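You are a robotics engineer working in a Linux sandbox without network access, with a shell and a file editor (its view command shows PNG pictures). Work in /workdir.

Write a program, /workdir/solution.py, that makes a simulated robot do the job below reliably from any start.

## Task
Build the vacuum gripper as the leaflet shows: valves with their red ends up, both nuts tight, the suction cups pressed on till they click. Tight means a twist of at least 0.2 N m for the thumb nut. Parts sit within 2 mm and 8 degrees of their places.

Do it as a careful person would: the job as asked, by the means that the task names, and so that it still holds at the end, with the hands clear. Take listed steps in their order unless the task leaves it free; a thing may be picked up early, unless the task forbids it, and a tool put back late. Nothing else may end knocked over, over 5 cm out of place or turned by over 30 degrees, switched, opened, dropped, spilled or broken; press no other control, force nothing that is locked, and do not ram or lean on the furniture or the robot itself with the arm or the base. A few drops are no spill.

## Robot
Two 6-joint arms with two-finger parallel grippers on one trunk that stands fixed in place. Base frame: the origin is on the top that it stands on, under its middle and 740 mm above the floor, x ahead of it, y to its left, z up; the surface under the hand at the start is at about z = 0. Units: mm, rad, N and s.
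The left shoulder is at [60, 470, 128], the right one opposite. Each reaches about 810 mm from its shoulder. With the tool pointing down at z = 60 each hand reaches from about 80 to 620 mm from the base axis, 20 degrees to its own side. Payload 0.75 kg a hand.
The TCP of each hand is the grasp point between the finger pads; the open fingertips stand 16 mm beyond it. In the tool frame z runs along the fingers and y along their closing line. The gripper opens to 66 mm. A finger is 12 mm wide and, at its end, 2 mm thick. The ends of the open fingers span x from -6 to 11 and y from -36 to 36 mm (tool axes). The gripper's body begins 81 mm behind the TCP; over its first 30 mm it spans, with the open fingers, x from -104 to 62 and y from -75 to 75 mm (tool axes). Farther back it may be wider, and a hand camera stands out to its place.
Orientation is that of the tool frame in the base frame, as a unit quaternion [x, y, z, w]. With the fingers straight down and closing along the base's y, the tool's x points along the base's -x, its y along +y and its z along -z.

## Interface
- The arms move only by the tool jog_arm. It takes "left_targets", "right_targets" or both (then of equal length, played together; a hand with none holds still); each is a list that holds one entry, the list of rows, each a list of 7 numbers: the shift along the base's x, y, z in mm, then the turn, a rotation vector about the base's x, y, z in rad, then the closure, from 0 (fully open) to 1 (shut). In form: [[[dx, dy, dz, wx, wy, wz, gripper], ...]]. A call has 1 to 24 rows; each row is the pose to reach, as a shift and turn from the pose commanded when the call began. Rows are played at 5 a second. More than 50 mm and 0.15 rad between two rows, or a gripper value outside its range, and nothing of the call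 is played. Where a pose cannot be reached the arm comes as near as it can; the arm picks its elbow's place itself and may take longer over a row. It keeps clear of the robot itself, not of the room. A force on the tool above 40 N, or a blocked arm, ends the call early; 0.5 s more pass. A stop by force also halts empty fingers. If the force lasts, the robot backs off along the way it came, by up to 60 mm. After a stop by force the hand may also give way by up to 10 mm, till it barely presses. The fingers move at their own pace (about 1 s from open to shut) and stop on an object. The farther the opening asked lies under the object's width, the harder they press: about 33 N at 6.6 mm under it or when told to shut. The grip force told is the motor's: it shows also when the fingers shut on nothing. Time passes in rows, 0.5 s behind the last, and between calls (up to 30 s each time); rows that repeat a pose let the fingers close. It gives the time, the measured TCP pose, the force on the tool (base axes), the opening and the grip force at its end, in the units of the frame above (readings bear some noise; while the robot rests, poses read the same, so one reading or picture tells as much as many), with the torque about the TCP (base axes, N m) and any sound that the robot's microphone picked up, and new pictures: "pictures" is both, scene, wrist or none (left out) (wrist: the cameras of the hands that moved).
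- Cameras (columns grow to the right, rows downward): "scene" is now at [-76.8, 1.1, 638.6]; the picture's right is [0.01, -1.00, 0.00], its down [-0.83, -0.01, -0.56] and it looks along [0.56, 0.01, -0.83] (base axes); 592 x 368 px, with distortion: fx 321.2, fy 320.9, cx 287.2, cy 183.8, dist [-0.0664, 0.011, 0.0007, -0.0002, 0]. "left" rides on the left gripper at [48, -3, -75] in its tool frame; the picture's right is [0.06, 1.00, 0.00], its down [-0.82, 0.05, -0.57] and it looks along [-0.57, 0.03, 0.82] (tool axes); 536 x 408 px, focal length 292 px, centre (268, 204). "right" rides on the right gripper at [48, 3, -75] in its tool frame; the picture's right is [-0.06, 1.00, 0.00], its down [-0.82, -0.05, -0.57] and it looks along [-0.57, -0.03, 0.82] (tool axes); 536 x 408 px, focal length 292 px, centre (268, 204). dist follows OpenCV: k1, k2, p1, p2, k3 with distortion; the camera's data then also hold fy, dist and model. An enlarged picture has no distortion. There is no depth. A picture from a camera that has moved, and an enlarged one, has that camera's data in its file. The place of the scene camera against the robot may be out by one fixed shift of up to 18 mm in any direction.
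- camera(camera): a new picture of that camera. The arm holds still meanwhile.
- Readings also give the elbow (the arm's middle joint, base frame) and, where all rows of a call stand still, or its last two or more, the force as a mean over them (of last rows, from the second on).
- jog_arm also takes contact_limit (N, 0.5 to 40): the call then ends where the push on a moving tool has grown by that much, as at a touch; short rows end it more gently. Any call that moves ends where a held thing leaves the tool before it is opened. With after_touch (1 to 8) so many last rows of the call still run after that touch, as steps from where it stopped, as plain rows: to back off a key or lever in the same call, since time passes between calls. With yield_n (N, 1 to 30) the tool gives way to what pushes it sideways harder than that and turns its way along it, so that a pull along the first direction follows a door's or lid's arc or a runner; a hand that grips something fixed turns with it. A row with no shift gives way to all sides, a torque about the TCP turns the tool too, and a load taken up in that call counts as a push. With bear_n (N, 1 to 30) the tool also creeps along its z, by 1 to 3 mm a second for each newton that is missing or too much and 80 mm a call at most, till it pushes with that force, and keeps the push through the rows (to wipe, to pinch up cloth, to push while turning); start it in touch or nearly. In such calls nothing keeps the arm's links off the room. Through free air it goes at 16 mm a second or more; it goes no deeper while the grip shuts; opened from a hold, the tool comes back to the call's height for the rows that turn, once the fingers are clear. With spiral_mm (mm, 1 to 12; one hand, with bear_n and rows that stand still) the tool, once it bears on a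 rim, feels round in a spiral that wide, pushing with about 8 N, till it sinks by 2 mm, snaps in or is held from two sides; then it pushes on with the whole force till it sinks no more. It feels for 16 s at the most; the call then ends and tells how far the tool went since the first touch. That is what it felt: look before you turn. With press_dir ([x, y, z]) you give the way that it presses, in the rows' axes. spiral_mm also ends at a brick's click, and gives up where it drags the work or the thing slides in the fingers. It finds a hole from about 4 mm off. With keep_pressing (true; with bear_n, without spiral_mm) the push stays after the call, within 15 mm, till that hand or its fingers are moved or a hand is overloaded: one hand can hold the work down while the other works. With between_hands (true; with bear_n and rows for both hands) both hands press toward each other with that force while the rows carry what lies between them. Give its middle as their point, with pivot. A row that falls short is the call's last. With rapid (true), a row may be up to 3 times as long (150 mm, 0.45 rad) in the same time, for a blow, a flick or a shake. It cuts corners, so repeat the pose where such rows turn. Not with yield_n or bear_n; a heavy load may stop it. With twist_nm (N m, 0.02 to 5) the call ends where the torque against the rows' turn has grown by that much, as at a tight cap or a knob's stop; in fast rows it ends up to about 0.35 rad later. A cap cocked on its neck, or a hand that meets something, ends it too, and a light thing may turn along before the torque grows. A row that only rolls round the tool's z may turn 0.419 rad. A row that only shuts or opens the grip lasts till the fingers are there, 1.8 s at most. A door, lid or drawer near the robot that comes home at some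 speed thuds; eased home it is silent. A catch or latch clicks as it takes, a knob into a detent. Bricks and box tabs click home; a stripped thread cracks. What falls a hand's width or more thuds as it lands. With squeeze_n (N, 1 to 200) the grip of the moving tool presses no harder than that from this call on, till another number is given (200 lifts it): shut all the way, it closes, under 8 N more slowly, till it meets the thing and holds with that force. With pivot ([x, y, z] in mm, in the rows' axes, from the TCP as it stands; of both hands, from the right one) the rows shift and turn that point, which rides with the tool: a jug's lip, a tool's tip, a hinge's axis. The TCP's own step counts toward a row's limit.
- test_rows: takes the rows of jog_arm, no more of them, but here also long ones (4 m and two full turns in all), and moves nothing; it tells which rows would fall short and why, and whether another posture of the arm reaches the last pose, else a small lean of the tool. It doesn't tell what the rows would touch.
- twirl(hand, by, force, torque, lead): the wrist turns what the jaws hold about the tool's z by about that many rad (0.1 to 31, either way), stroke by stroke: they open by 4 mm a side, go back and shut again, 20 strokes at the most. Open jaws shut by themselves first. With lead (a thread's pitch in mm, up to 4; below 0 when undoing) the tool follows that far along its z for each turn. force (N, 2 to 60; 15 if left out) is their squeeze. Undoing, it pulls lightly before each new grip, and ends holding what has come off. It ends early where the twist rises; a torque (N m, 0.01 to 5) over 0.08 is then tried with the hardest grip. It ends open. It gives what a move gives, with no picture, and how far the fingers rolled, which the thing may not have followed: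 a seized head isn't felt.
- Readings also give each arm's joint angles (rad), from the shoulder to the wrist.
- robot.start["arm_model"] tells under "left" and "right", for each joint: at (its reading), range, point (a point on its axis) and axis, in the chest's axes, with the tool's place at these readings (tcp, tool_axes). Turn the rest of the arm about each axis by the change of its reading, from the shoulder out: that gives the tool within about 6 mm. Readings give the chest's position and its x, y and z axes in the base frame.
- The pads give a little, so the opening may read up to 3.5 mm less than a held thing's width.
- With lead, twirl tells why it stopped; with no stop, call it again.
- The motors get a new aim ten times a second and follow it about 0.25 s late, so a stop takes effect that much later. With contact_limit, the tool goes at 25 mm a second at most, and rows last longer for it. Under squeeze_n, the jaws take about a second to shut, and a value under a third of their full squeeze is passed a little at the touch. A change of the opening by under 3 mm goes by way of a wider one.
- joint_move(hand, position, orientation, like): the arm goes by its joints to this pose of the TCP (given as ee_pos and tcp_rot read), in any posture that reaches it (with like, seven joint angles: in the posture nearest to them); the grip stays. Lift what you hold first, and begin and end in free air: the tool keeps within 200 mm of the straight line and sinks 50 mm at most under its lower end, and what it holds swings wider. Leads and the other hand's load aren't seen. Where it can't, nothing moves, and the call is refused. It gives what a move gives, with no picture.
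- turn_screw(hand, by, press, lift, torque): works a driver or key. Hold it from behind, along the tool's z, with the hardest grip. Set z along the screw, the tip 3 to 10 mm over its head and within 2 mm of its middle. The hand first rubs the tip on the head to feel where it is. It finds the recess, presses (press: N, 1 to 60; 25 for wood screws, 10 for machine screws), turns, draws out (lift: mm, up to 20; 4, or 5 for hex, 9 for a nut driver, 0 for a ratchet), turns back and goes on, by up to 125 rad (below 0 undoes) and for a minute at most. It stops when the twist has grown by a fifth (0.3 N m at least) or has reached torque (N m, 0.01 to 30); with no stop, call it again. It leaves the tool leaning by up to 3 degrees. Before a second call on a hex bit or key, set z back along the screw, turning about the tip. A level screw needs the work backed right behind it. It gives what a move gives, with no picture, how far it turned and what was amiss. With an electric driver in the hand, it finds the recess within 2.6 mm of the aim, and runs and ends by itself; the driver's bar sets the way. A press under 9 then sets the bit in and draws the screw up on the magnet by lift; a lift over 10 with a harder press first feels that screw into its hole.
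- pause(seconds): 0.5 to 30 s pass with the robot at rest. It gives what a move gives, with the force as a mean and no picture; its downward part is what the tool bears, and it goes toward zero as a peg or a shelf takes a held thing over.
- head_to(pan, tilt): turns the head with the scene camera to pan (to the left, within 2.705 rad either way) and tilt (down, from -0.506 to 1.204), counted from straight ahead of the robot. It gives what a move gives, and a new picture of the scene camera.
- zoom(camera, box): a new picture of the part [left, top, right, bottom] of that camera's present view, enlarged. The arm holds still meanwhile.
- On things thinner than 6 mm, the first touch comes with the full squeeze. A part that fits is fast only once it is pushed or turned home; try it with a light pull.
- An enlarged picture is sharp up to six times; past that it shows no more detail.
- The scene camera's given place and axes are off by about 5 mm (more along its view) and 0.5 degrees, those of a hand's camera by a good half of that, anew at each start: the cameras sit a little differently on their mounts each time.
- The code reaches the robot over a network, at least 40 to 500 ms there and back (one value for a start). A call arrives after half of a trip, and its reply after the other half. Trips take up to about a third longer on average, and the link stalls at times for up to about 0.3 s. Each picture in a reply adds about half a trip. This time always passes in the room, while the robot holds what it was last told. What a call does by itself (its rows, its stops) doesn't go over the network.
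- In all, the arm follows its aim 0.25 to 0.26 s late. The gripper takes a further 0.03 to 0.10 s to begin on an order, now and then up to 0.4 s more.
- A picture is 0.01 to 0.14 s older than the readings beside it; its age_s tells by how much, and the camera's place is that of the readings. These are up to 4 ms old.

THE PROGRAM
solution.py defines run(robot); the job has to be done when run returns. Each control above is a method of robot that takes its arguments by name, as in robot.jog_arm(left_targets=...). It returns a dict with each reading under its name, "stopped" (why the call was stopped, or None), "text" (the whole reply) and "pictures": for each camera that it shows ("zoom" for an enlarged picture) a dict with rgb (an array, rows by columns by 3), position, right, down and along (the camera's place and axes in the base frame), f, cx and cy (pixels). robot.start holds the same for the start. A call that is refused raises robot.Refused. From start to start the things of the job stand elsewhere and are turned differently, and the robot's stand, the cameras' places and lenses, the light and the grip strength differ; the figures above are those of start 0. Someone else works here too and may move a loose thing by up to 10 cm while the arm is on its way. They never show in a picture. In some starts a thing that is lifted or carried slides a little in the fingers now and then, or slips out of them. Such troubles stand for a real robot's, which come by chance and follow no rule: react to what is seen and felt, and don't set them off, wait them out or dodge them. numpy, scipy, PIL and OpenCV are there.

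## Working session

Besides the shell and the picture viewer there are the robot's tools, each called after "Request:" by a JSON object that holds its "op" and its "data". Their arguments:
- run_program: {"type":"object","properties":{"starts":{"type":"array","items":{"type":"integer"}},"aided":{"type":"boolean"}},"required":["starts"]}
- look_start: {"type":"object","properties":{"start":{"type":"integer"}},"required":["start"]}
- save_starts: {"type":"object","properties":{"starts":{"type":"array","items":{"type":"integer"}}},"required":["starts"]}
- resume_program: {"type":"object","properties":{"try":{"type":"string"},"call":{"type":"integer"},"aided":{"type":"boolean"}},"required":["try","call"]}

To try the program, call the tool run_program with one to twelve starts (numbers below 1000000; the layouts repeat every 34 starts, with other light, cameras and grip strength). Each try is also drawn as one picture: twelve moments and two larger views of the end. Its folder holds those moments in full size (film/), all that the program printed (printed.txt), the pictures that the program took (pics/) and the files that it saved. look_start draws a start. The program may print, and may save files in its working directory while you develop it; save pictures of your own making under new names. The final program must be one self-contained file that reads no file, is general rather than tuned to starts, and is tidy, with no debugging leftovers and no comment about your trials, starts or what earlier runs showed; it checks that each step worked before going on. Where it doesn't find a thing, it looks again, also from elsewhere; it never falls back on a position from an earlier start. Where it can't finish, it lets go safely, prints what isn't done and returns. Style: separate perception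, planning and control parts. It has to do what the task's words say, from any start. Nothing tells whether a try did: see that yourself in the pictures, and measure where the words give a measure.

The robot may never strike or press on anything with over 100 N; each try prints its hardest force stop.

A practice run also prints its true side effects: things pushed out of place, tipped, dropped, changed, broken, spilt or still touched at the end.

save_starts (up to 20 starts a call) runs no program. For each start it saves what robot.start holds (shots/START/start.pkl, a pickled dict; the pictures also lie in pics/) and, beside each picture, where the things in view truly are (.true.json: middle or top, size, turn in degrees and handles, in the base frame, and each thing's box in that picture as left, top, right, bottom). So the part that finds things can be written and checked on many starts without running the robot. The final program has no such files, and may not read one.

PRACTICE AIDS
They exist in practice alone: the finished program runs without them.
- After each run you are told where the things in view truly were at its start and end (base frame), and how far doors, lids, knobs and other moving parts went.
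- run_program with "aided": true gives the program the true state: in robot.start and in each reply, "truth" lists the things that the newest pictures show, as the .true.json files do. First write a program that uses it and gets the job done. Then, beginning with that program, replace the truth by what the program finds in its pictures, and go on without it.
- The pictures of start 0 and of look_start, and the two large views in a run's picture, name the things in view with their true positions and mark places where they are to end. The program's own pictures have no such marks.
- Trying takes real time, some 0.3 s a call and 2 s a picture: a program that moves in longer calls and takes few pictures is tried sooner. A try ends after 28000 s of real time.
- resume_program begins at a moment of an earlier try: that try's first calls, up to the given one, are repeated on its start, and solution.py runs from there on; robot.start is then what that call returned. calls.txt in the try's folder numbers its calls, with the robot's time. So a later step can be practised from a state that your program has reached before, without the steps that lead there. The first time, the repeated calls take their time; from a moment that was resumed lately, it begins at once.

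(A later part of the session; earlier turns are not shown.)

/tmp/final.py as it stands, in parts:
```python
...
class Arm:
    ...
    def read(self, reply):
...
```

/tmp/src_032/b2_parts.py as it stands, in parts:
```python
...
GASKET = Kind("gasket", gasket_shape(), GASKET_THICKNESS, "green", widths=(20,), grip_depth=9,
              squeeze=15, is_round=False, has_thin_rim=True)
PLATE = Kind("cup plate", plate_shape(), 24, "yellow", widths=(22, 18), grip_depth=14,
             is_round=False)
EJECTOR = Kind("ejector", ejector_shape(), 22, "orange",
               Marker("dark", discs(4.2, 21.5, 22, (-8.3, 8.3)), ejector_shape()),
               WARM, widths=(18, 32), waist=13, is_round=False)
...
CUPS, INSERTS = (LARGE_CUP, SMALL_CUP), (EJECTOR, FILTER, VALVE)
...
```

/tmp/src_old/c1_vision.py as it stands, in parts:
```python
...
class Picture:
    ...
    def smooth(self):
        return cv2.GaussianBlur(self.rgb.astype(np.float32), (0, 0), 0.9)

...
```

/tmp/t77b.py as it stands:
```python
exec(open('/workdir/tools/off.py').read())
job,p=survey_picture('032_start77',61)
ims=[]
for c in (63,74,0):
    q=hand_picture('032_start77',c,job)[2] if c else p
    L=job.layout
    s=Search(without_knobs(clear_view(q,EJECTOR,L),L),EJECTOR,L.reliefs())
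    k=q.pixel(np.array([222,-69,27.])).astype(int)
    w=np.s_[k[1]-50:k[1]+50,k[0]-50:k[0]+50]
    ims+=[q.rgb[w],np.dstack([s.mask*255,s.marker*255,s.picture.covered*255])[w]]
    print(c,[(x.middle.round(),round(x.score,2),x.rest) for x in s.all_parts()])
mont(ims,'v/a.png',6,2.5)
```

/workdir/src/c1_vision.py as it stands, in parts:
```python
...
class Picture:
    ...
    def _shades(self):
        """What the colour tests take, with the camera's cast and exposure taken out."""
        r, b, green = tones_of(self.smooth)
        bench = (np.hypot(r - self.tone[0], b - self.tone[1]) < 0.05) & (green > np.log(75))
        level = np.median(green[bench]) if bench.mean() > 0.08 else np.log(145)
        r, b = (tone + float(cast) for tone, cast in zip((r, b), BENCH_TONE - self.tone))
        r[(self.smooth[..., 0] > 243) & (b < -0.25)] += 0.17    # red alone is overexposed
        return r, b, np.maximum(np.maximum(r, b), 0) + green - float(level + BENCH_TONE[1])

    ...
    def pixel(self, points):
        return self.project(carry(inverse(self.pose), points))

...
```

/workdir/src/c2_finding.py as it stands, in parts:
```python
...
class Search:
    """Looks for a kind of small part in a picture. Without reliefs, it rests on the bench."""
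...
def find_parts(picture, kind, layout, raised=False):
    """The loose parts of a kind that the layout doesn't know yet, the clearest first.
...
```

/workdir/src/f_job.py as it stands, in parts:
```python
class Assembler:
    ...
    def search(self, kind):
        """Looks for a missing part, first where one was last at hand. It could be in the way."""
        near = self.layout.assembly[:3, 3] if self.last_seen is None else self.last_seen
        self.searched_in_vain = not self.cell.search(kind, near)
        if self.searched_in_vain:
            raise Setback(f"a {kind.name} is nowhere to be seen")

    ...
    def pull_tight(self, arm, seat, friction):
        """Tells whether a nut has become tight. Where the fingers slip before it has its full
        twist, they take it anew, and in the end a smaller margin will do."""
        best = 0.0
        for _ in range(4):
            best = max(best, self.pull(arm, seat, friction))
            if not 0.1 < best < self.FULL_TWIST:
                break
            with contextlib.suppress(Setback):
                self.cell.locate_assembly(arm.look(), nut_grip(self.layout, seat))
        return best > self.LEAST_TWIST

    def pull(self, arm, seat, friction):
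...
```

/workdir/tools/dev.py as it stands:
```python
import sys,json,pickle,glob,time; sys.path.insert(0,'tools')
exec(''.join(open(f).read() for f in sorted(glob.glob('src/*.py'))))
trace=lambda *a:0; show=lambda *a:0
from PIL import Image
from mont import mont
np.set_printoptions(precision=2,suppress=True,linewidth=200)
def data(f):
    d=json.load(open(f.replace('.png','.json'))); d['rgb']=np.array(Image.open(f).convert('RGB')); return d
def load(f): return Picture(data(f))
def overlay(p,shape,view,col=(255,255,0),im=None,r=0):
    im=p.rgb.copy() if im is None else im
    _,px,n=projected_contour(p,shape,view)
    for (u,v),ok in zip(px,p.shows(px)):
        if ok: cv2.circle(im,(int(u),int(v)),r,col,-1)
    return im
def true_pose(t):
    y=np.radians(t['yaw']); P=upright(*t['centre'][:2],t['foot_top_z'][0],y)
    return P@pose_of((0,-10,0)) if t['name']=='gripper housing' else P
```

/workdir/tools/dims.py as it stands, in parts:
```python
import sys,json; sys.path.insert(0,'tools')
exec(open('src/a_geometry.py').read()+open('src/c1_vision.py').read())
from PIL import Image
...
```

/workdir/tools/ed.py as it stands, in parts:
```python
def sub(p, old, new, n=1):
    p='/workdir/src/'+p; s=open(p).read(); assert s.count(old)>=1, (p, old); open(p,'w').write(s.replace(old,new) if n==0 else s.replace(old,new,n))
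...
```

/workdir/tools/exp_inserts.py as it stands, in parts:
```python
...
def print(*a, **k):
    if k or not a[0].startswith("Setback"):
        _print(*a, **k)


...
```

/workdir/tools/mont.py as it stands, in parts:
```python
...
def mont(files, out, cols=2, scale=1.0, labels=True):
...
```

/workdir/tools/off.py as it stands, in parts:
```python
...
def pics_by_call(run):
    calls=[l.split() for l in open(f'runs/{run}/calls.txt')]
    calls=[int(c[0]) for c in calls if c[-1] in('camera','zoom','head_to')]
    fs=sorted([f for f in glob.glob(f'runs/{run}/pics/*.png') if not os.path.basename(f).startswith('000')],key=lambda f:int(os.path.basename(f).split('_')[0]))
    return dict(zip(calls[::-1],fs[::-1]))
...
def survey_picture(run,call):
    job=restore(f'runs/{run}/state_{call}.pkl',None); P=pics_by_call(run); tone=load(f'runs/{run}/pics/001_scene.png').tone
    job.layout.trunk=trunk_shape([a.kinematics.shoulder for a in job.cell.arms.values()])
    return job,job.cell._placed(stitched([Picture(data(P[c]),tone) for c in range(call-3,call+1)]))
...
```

```bash
cd /workdir; timeout 560 python tools/surv.py 'runs/032*' /workdir/v/a.png 2>&1 | cut -c1-170 | tail -60
```

```text
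start72 151 missing {} 1.8s | 0 valve [268   7  24] 90 0.69
start72 251 missing {} 1.5s | 1 valve [201 -21  26] 0 0.74 | 2 valve [ 114 -150    8] 90 0.70
start72 322 missing {} 1.3s | 3 valve [121 -26  27] 0 0.88
start72 589 missing {} 0.7s | 4 thumb nut [305 -10  57] 0 0.94
start72 687 missing {} 0.7s | 5 thumb nut [303  -4  57] 0 0.94
start73 33 missing {} 2.3s | 6 ejector [415 296  11] 180 0.74
start73 80 missing {} 1.7s | 7 filter [267  58  27] 0 0.90
start73 132 missing {} 2.2s | 8 valve [202   7  24] 90 0.69
start74 77 missing {} 1.5s | 9 filter [299 -45  27] 0 0.75
start74 136 missing {} 2.2s | 10 valve [ 273 -111   24] 90 0.62
start74 184 missing {} 2.3s | 11 valve [ 139 -230    8] 90 0.80 | 12 valve [282 -66  24] 90 0.68
start74 279 missing {} 2.1s | 13 valve [ 139 -230    8] 90 0.80 | 14 valve [309   2  24] 90 0.71
start74 340 missing {} 1.9s | 15 valve [ 139 -230    8] 90 0.80 | 16 valve [225 -33  24] 90 0.72
start74 415 missing {} 1.5s | 17 valve [ 139 -230    8] 90 0.81 | 18 valve [ 250 -119   27] 0 0.72
start74 488 missing {} 1.3s | 19 valve [ 190 -103   27] 0 0.90
start75 55 missing {} 2.1s | 20 ejector [253 -72  17] 180 0.73
start75 149 missing {} 1.7s | 21 filter [259  30  27] 0 0.78
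start75 197 missing {} 2.1s | 22 valve [288 -93  27] 180 0.51
start76 54 missing {} 1.7s | 23 ejector [217  29  25] 90 0.76
start76 179 missing {} 1.8s | 24 valve [248 -24  17] 0 0.78
start76 266 missing {} 1.4s | 25 valve [218  37  17] 0 0.70
start76 344 missing {} 1.2s | 26 valve [ 216 -110   24] 90 0.82
start77 34 missing {} 1.8s | 27 ejector [425  -2  11] 0 0.48
start77 61 missing {} 1.7s | 28 ejector [223 -70  27] 0 0.67
start78 80 missing {} 1.3s | 29 filter [238 106  17] 0 0.85
start78 212 missing {} 1.5s | 30 valve [259 107  24] 90 0.89
start78 302 missing {} 1.3s | 31 valve [114 227   8] 90 0.86 | 32 valve [222  68  24] 90 0.77
start78 415 missing {} 1.2s | 33 valve [265  65  24] 90 0.78
start78 430 missing {} 1.2s | 34 valve [265  65  24] 90 0.79
start78 794 missing {} 0.6s | 35 large cup [524   1  16] 74 0.83
start79 34 missing {} 1.8s | 36 ejector [621 302  11] 0 0.49
start79 136 missing {} 2.2s | 37 valve [203  -9  17] 0 0.78
start79 187 missing {} 2.0s | 38 valve [220  48  27] 0 0.91
start79 233 missing {} 1.8s | 39 valve [200 -23  24] 90 0.81
start79 309 missing {'valve': 1} 1.7s | 40 valve [ 316 -103    8] 90 0.71
start80 113 missing {} 2.1s | 41 valve [302   0  27] 0 0.92
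start80 184 missing {} 1.7s | 42 valve [328 -14  27] 0 0.92
start80 258 missing {'valve': 1} 1.3s
start80 265 missing {'valve': 1} 1.4s
start83 58 missing {} 1.7s | 43 ejector [236 -89  27] 0 0.84
start83 106 missing {} 1.5s | 44 filter [187 -22  27] 0 0.88
start83 149 missing {} 2.1s | 45 valve [169  -8  24] 90 0.71
start85 57 missing {} 1.8s | 46 ejector [284  83  27] 0 0.86
start85 102 missing {} 1.6s | 47 filter [221  78  27] 0 0.88
start85 176 missing {} 2.1s | 48 valve [288 100  24] 90 0.86
start85 456 missing {} 1.8s | 49 valve [165  60  24] 90 0.86
start85 555 missing {} 1.5s | 50 valve [179 112  27] 180 0.86
start86 53 missing {} 1.7s | 51 ejector [185 -34  27] 0 0.83
start86 144 missing {} 1.8s | 52 valve [202 -30  27] 0 0.91
start86 215 missing {} 1.4s | 53 valve [172  75  24] 90 0.67
start86 288 missing {} 1.4s | 54 valve [213  50  24] 90 0.72
{'gasket': (58, 0.97, 0.98), 'cup plate': (58, 0.95, 0.98), 'large cup': (310, 0.96, 0.97), 'small cup': (156, 0.82, 0.88), 'ejector': (9, 0.64, 0.72), 'thumb nut': (146,
128.99267268180847
```

```bash
cd /workdir; cat > /tmp/t77c.py <<'E'
exec(open('/workdir/tools/off.py').read())
import re
trace=lambda *a:None
R=[]
for d in sorted(glob.glob('runs/03[0-3]*')+glob.glob('runs/029*')):
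    run=os.path.basename(d)
    call=[int(re.search(r'#(\d+)',l)[1]) for l in open(d+'/log.txt') if ' survey ' in l][0]
    try: job,p=survey_picture(run,call)
    except Exception as e: continue
    L=job.layout; L.loose=[q for q in L.loose if q.kind in (GASKET,PLATE,*CUPS)]; L.filled=[]
    f=find_parts(p,EJECTOR,L)
    if not f: print(run,'none'); continue
    q=f[0]; s=Search(p,EJECTOR); k=p.pixel(q.middle).astype(int); w=np.s_[k[1]-30:k[1]+30,k[0]-30:k[0]+30]
    R.append((q.score,run,q.rest,p.rgb[w].copy(),np.dstack([s.mask*255,s.marker*255,s.picture.covered*255])[w],[round(x.score,2) for x in f[1:3]]))
R.sort(key=lambda x:x[0])
for x in R[:10]: print(round(x[0],2),x[1],x[2],x[5])
print(np.median([x[0] for x in R]), sum(x[2]!='upright' for x in R), len(R), max(max(x[5]+[0]) for x in R))
mont([x[3] for x in R[:8]]+[x[4] for x in R[:8]],'v/a.png',8,3)
E
python /tmp/t77c.py
```

```text
029_start11 none
0.43 030_start45 upright []
0.48 032_start77 upright []
0.49 032_start79 upright []
0.52 033_start79 lying []
0.63 033_start72 upright []
0.64 032_start72 upright []
0.64 032_start74 upright []
0.64 029_start17 lying []
0.66 033_start102 upright []
0.66 032_start83 upright []
0.7450740443871473 7 55 0
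```

View /workdir/v/a.png

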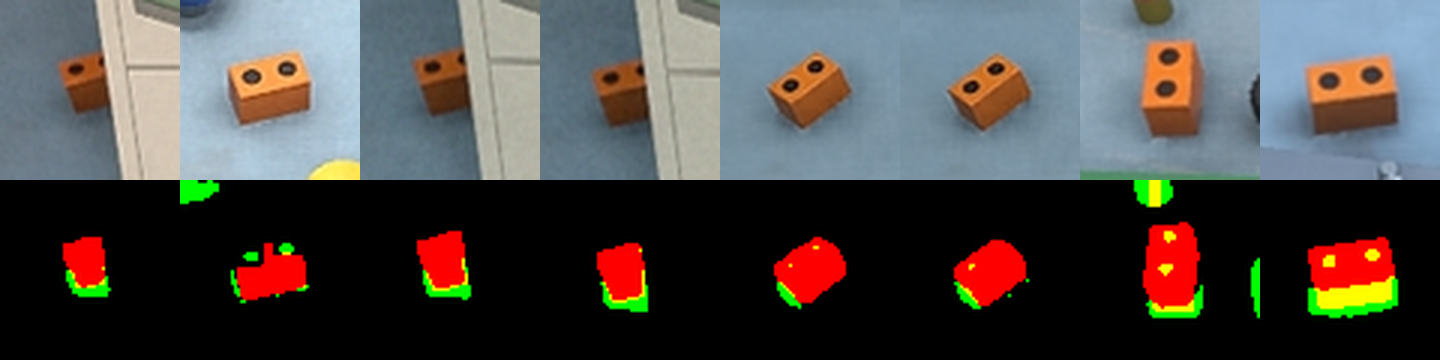

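```bash
cd /workdir; cat > /tmp/e1.py <<'E'
exec(open('/workdir/tools/ed.py').read())
sub('c1_vision.py','''        r[(self.smooth[..., 0] > 243) & (b < -0.25)] += 0.17    # red alone is overexposed
''','''        brightest_red = cv2.dilate(self.rgb[..., 0], np.ones((3, 3)))
        r[(brightest_red > 248) & (b < -0.2)] += 0.17       # red alone is overexposed
''')
E
python /tmp/e1.py; python /tmp/t77c.py; python /tmp/t77b.py; for g in 'runs/032_start77' 'runs/031_start5*' 'runs/030_start4[01]'; do timeout 200 python tools/surv.py "$g" /tmp/x.png 2>&1 | tail -2 | head -1; done
```

```text
029_start11 none
0.43 030_start45 upright []
0.49 032_start79 upright []
0.52 033_start79 lying []
0.63 033_start72 upright []
0.64 032_start72 upright []
0.64 032_start74 upright []
0.64 029_start17 lying []
0.66 033_start102 upright []
0.66 032_start83 upright []
0.67 031_start49 upright []
0.7524291899530154 7 55 0
63 []
74 [(array([224., -70.,  27.]), 0.51, 'upside down')]
0 [(array([223., -69.,  27.]), 0.8, 'upright')]
{'gasket': (2, 0.99, 0.99), 'cup plate': (2, 0.96, 0.97), 'large cup': (8, 0.96, 0.97), 'small cup': (4, 0.82, 0.86), 'ejector': (1, 0.76, 0.76), 'thumb nut': (4, 0.76, 0.81), 'filter': (2, 0.8, 0.82), 'valve': (12, 0.87, 0.89)}
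{'gasket': (11, 0.94, 0.98), 'cup plate': (14, 0.98, 0.99), 'large cup': (84, 0.96, 0.98), 'small cup': (42, 0.84, 0.88), 'thumb nut': (42, 0.82, 0.9), 'filter': (8, 0.84, 0.95), 'valve': (64, 0.82, 0.9), 'ejector': (4, 0.72, 0.78)}
{'gasket': (4, 0.94, 0.96), 'cup plate': (4, 0.94, 0.96), 'large cup': (38, 0.96, 0.98), 'small cup': (32, 0.84, 0.88), 'ejector': (2, 0.71, 0.77), 'thumb nut': (12, 0.86, 0.89), 'filter': (2, 0.9, 0.93), 'valve': (12, 0.85, 0.88)}
```

```bash
cd /workdir; python tools/final.py solution.py; wc -l solution.py; grep -n -i -E "truth|trace|show\(|# dev|open\(|pickle|start [0-9]|run [0-9]" solution.py; rm -rf /tmp/src_034; cp -r src /tmp/src_034; cp solution.py /tmp/final_034.py
```

```text
once: []
attrs never read: set()
undefined: set() 2714 lines
2714 solution.py
```

Request:
{"op": "run_program", "data": {"starts": [108,109,110,111]}}

```text
start 108: the program ran to its end; ended at 917 s after 602 calls; force stops 0; side effects: none; picture: runs/034_start108/film.png
truly, at the start (base frame, mm): gripper housing middle [245.0, -42.0, 24.0], turned 65.0 degrees; check valve middle [394.0, -141.0, 11.0], turned 81.0 degrees; check valve middle [127.0, 188.0, 11.0], turned 27.0 degrees; check valve middle [439.0, 223.0, 11.0], turned -104.0 degrees; check valve middle [476.0, -21.0, 11.0], turned 103.0 degrees; check valve middle [403.0, 92.0, 11.0], turned -32.0 degrees; check valve middle [512.0, 173.0, 11.0], turned 126.0 degrees; filter cartridge middle [440.0, 348.0, 11.0], turned 150.0 degrees; ejector cartridge middle [392.0, 207.0, 11.0], turned 94.0 degrees; fiber gasket middle [288.0, 240.0, 16.0], turned -92.0 degrees; cup plate middle [322.0, -348.0, 26.0], turned -77.0 degrees; thumb nut middle [495.0, 27.0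, 10.0], turned 135.0 degrees; thumb nut middle [386.0, 161.0, 10.0], turned -18.0 degrees; large suction cup middle [470.0, -343.0, 18.0], turned -83.0 degrees; large suction cup middle [403.0, -1.0, 18.0], turned -3.0 degrees; large suction cup middle [425.0, -68.0, 18.0], turned 5.0 degrees
truly, at the end (base frame, mm): gripper housing middle [245.0, -42.0, 24.0], turned 65.0 degrees; fiber gasket middle [254.0, -47.0, 32.0], turned -115.0 degrees; cup plate middle [254.0, -46.0, 45.0], turned -115.0 degrees; thumb nut middle [209.0, -141.0, 49.0], turned -167.0 degrees; thumb nut middle [299.0, 49.0, 49.0], turned 90.0 degrees; large suction cup middle [312.0, 2.0, 60.0], turned -4.0 degrees; large suction cup middle [254.0, 29.0, 60.0], turned -13.0 degrees; large suction cup middle [254.0, -122.0, 60.0], turned 25.0 degrees; large suction cup middle [196.0, -95.0, 60.0], turned 159.0 degrees; small suction cup middle [283.0, -60.0, 58.0], turned 112.0 degrees; small suction cup middle [225.0, -33.0, 58.0], turned 112.0 degrees; plate rest middle [322.0, -348.0, 7.0], turned -77.0 degrees; gasket rest middle [288.0, 240.0, 7.0], turned -92.0 degrees
The gripper is built.

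start 109: the program ran to its end; ended at 795 s after 619 calls; force stops 0; side effects: none; picture: runs/034_start109/film.png
truly, at the start (base frame, mm): gripper housing middle [263.0, -39.0, 24.0], turned -108.0 degrees; check valve middle [408.0, 229.0, 11.0], turned 21.0 degrees; check valve middle [449.0, 100.0, 11.0], turned 92.0 degrees; check valve middle [401.0, 35.0, 11.0], turned 21.0 degrees; check valve middle [434.0, 165.0, 11.0], turned -124.0 degrees; check valve middle [442.0, 35.0, 11.0], turned -125.0 degrees; check valve middle [480.0, 214.0, 11.0], turned -129.0 degrees; filter cartridge middle [581.0, 298.0, 11.0], turned -121.0 degrees; ejector cartridge middle [429.0, 348.0, 11.0], turned -150.0 degrees; fiber gasket middle [285.0, 245.0, 16.0], turned -90.0 degrees; cup plate middle [299.0, -417.0, 26.0], turned 123.0 degrees; thumb nut middle [124.0, 107.0, 10.0], turned -117.0 degrees; thumb nut middle [482.0, -22.0, 10.0], turned 177.0 degrees; large suction cup middle [470.0, -167.0, 18.0], turned 0.0 degrees; large suction cup middle [482.0, -290.0, 18.0], turned 179.0 degrees; large suction cup middle [482.0, -85.0, 18.0], turned 46.0 degrees
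truly, at the end (base frame, mm): gripper housing middle [262.0, -39.0, 24.0], turned -108.0 degrees; fiber gasket middle [253.0, -37.0, 32.0], turned -108.0 degrees; cup plate middle [252.0, -36.0, 45.0], turned -108.0 degrees; thumb nut middle [285.0, 64.0, 49.0], turned 36.0 degrees; thumb nut middle [220.0, -136.0, 49.0], turned -41.0 degrees; large suction cup middle [201.0, -91.0, 60.0], turned 43.0 degrees; large suction cup middle [262.0, -111.0, 60.0], turned -153.0 degrees; large suction cup middle [304.0, 19.0, 60.0], turned 74.0 degrees; large suction cup middle [243.0, 39.0, 60.0], turned 127.0 degrees; small suction cup middle [283.0, -46.0, 58.0], turned -166.0 degrees; small suction cup middle [222.0, -26.0, 58.0], turned 110.0 degrees; plate rest middle [301.0, -322.0, 7.0], turned -85.0 degrees; gasket rest middle [285.0, 245.0, 7.0], turned -90.0 degrees
The gripper is built.

start 110: the program ran to its end; ended at 1064 s after 621 calls; force stops 0; side effects: none; picture: runs/034_start110/film.png
truly, at the start (base frame, mm): gripper housing middle [204.0, -43.0, 24.0], turned 115.0 degrees; check valve middle [531.0, 307.0, 11.0], turned 41.0 degrees; check valve middle [388.0, 89.0, 11.0], turned 16.0 degrees; check valve middle [375.0, -53.0, 11.0], turned -158.0 degrees; check valve middle [465.0, 189.0, 11.0], turned -41.0 degrees; check valve middle [417.0, 0.0, 11.0], turned 51.0 degrees; check valve middle [349.0, -125.0, 11.0], turned -119.0 degrees; filter cartridge middle [429.0, 47.0, 11.0], turned 97.0 degrees; ejector cartridge middle [325.0, 157.0, 11.0], turned -36.0 degrees; fiber gasket middle [196.0, 269.0, 16.0], turned -108.0 degrees; cup plate middle [235.0, -340.0, 26.0], turned -98.0 degrees; thumb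 nut middle [510.0, -17.0, 10.0], turned -92.0 degrees; thumb nut middle [428.0, 245.0, 10.0], turned -167.0 degrees; large suction cup middle [389.0, -352.0, 18.0], turned -104.0 degrees; large suction cup middle [446.0, -88.0, 18.0], turned 53.0 degrees; large suction cup middle [465.0, -191.0, 18.0], turned -25.0 degrees
truly, at the end (base frame, mm): gripper housing middle [205.0, -42.0, 24.0], turned 115.0 degrees; fiber gasket middle [215.0, -38.0, 32.0], turned -66.0 degrees; cup plate middle [214.0, -37.0, 45.0], turned -65.0 degrees; thumb nut middle [258.0, -133.0, 49.0], turned -22.0 degrees; thumb nut middle [170.0, 58.0, 49.0], turned -70.0 degrees; large suction cup middle [215.0, 38.0, 60.0], turned -49.0 degrees; large suction cup middle [214.0, -112.0, 60.0], turned 76.0 degrees; large suction cup middle [157.0, 12.0, 60.0], turned 13.0 degrees; large suction cup middle [272.0, -85.0, 60.0], turned 163.0 degrees; small suction cup middle [243.0, -23.0, 58.0], turned 90.0 degrees; small suction cup middle [185.0, -50.0, 58.0], turned 146.0 degrees; plate rest middle [235.0, -340.0, 7.0], turned -98.0 degrees; gasket rest middle [196.0, 269.0, 7.0], turned -108.0 degrees
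Setback: the left arm was stopped: stopped in row 4 (left hand): the held thing left the tool; the commanded pose is now the measured one
Setback: the gasket has slipped out of the left hand
Setback: the thumb nut isn't where it was seen
The gripper is built.

start 111: the program ran to its end; ended at 933 s after 621 calls; force stops 0; side effects: none; picture: runs/034_start111/film.png
truly, at the start (base frame, mm): gripper housing middle [196.0, -84.0, 24.0], turned -5.0 degrees; check valve middle [185.0, 50.0, 11.0], turned -33.0 degrees; check valve middle [355.0, -82.0, 11.0], turned -7.0 degrees; check valve middle [360.0, 20.0, 11.0], turned 143.0 degrees; check valve middle [463.0, 339.0, 11.0], turned -166.0 degrees; check valve middle [279.0, 93.0, 11.0], turned 109.0 degrees; check valve middle [455.0, 91.0, 11.0], turned -18.0 degrees; filter cartridge middle [414.0, 138.0, 11.0], turned 79.0 degrees; ejector cartridge middle [429.0, -3.0, 11.0], turned 17.0 degrees; fiber gasket middle [278.0, 265.0, 16.0], turned -101.0 degrees; cup plate middle [317.0, -423.0, 26.0], turned -110.0 degrees; thumb nut middle [227.0, 58.0, 10.0], turned 13.0 degrees; thumb nut middle [363.0, -141.0, 10.0], turned -63.0 degrees; large suction cup middle [490.0, 33.0, 18.0], turned 16.0 degrees; large suction cup middle [425.0, -224.0, 18.0], turned -2.0 degrees; large suction cup middle [440.0, -159.0, 18.0], turned 117.0 degrees
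truly, at the end (base frame, mm): gripper housing middle [194.0, -84.0, 24.0], turned -5.0 degrees; fiber gasket middle [193.0, -95.0, 32.0], turned 175.0 degrees; cup plate middle [192.0, -95.0, 45.0], turned -5.0 degrees; thumb nut middle [88.0, -85.0, 49.0], turned 59.0 degrees; thumb nut middle [297.0, -103.0, 49.0], turned 123.0 degrees; large suction cup middle [263.0, -69.0, 60.0], turned -41.0 degrees; large suction cup middle [127.0, -57.0, 60.0], turned 53.0 degrees; large suction cup middle [122.0, -121.0, 60.0], turned 157.0 degrees; large suction cup middle [257.0, -133.0, 60.0], turned -21.0 degrees; small suction cup middle [195.0, -63.0, 58.0], turned 151.0 degrees; small suction cup middle [189.0, -127.0, 58.0], turned -137.0 degrees; plate rest middle [297.0, -338.0, 7.0], turned -77.0 degrees; gasket rest middle [278.0, 265.0, 7.0], turned -101.0 degrees
Setback: the left arm was stopped: stopped in row 11 (left hand): the held thing left the tool; the commanded pose is now the measured one
Setback: the large cup has slipped out of the left hand
The gripper is built.
```

```bash
cd /workdir; ls runs/034_start108 runs/034_start108/film; cat > tools/ends.py <<'E'
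"""Montage per run: the last close-up before the gasket is over the housing, and the end."""
import sys,glob,os,cv2,numpy as np,json
ims=[]
for d in sorted(sum((glob.glob(g) for g in sys.argv[2:]),[]),key=lambda d:int(d.split('start')[1])):
    calls=[l.split() for l in open(d+'/calls.txt')]
    calls=[(int(c[0]),c[-1]) for c in calls if c[-1] in('camera','zoom','head_to')]
    fs=sorted([f for f in glob.glob(d+'/pics/*.png') if not os.path.basename(f).startswith('000')],key=lambda f:int(os.path.basename(f).split('_')[0]))
    P=dict(zip([c for c,_ in calls][::-1],fs[::-1])); Z={c for c,k in calls if k=='zoom'}
    single=[c for c in sorted(Z) if c-1 not in Z and c+1 not in Z and c in P]
    im=cv2.imread(P[single[0]]); s=min(300/im.shape[0],380/im.shape[1]); im=cv2.resize(im,None,fx=s,fy=s,interpolation=cv2.INTER_AREA)
    im=np.pad(im,((0,300-im.shape[0]),(0,380-im.shape[1]),(0,0)))
    cv2.putText(im,d.split('start')[1],(4,18),0,0.6,(0,0,255),2); ims.append(im)
while len(ims)%4: ims.append(np.zeros_like(ims[0]))
cv2.imwrite(sys.argv[1],np.vstack([np.hstack(ims[i:i+4]) for i in range(0,len(ims),4)]))
E
python tools/ends.py v/a.png 'runs/034*'
```

```text
runs/034_start108:
calls.txt
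film
film.png
pics
printed.txt
solution.py

runs/034_start108/film:
00_0s.png
01_36s.png
02_79s.png
03_119s.png
04_167s.png
05_234s.png
06_296s.png
07_415s.png
08_569s.png
09_703s.png
10_824s.png
11_917s.png
```

View /workdir/v/a.png

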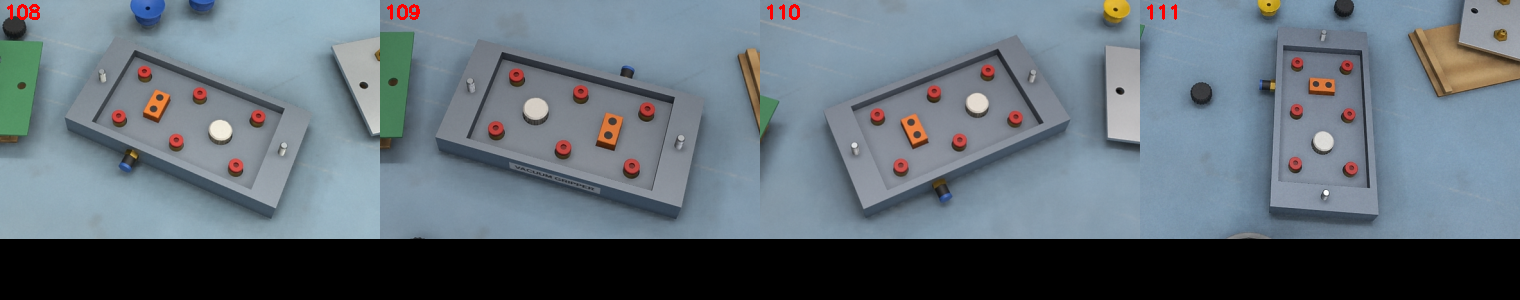

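```bash
cd /workdir; cat > /tmp/e1.py <<'E'
exec(open('/workdir/tools/ed.py').read())
sub('f_job.py','''        return best > self.LEAST_TWIST
''','''        if best > self.LEAST_TWIST:
            print(f"A nut is tightened with {best:.2f} N m.")
        return best > self.LEAST_TWIST
''')
E
python /tmp/e1.py; python tools/final.py solution.py; diff /tmp/final_034.py solution.py; rm -rf /tmp/src_035; cp -r src /tmp/src_035; cp solution.py /tmp/final_035.py
```

```text
once: []
attrs never read: set()
undefined: set() 2716 lines
2691a2692,2693
>         if best > self.LEAST_TWIST:
>             print(f"A nut is tightened with {best:.2f} N m.")
```

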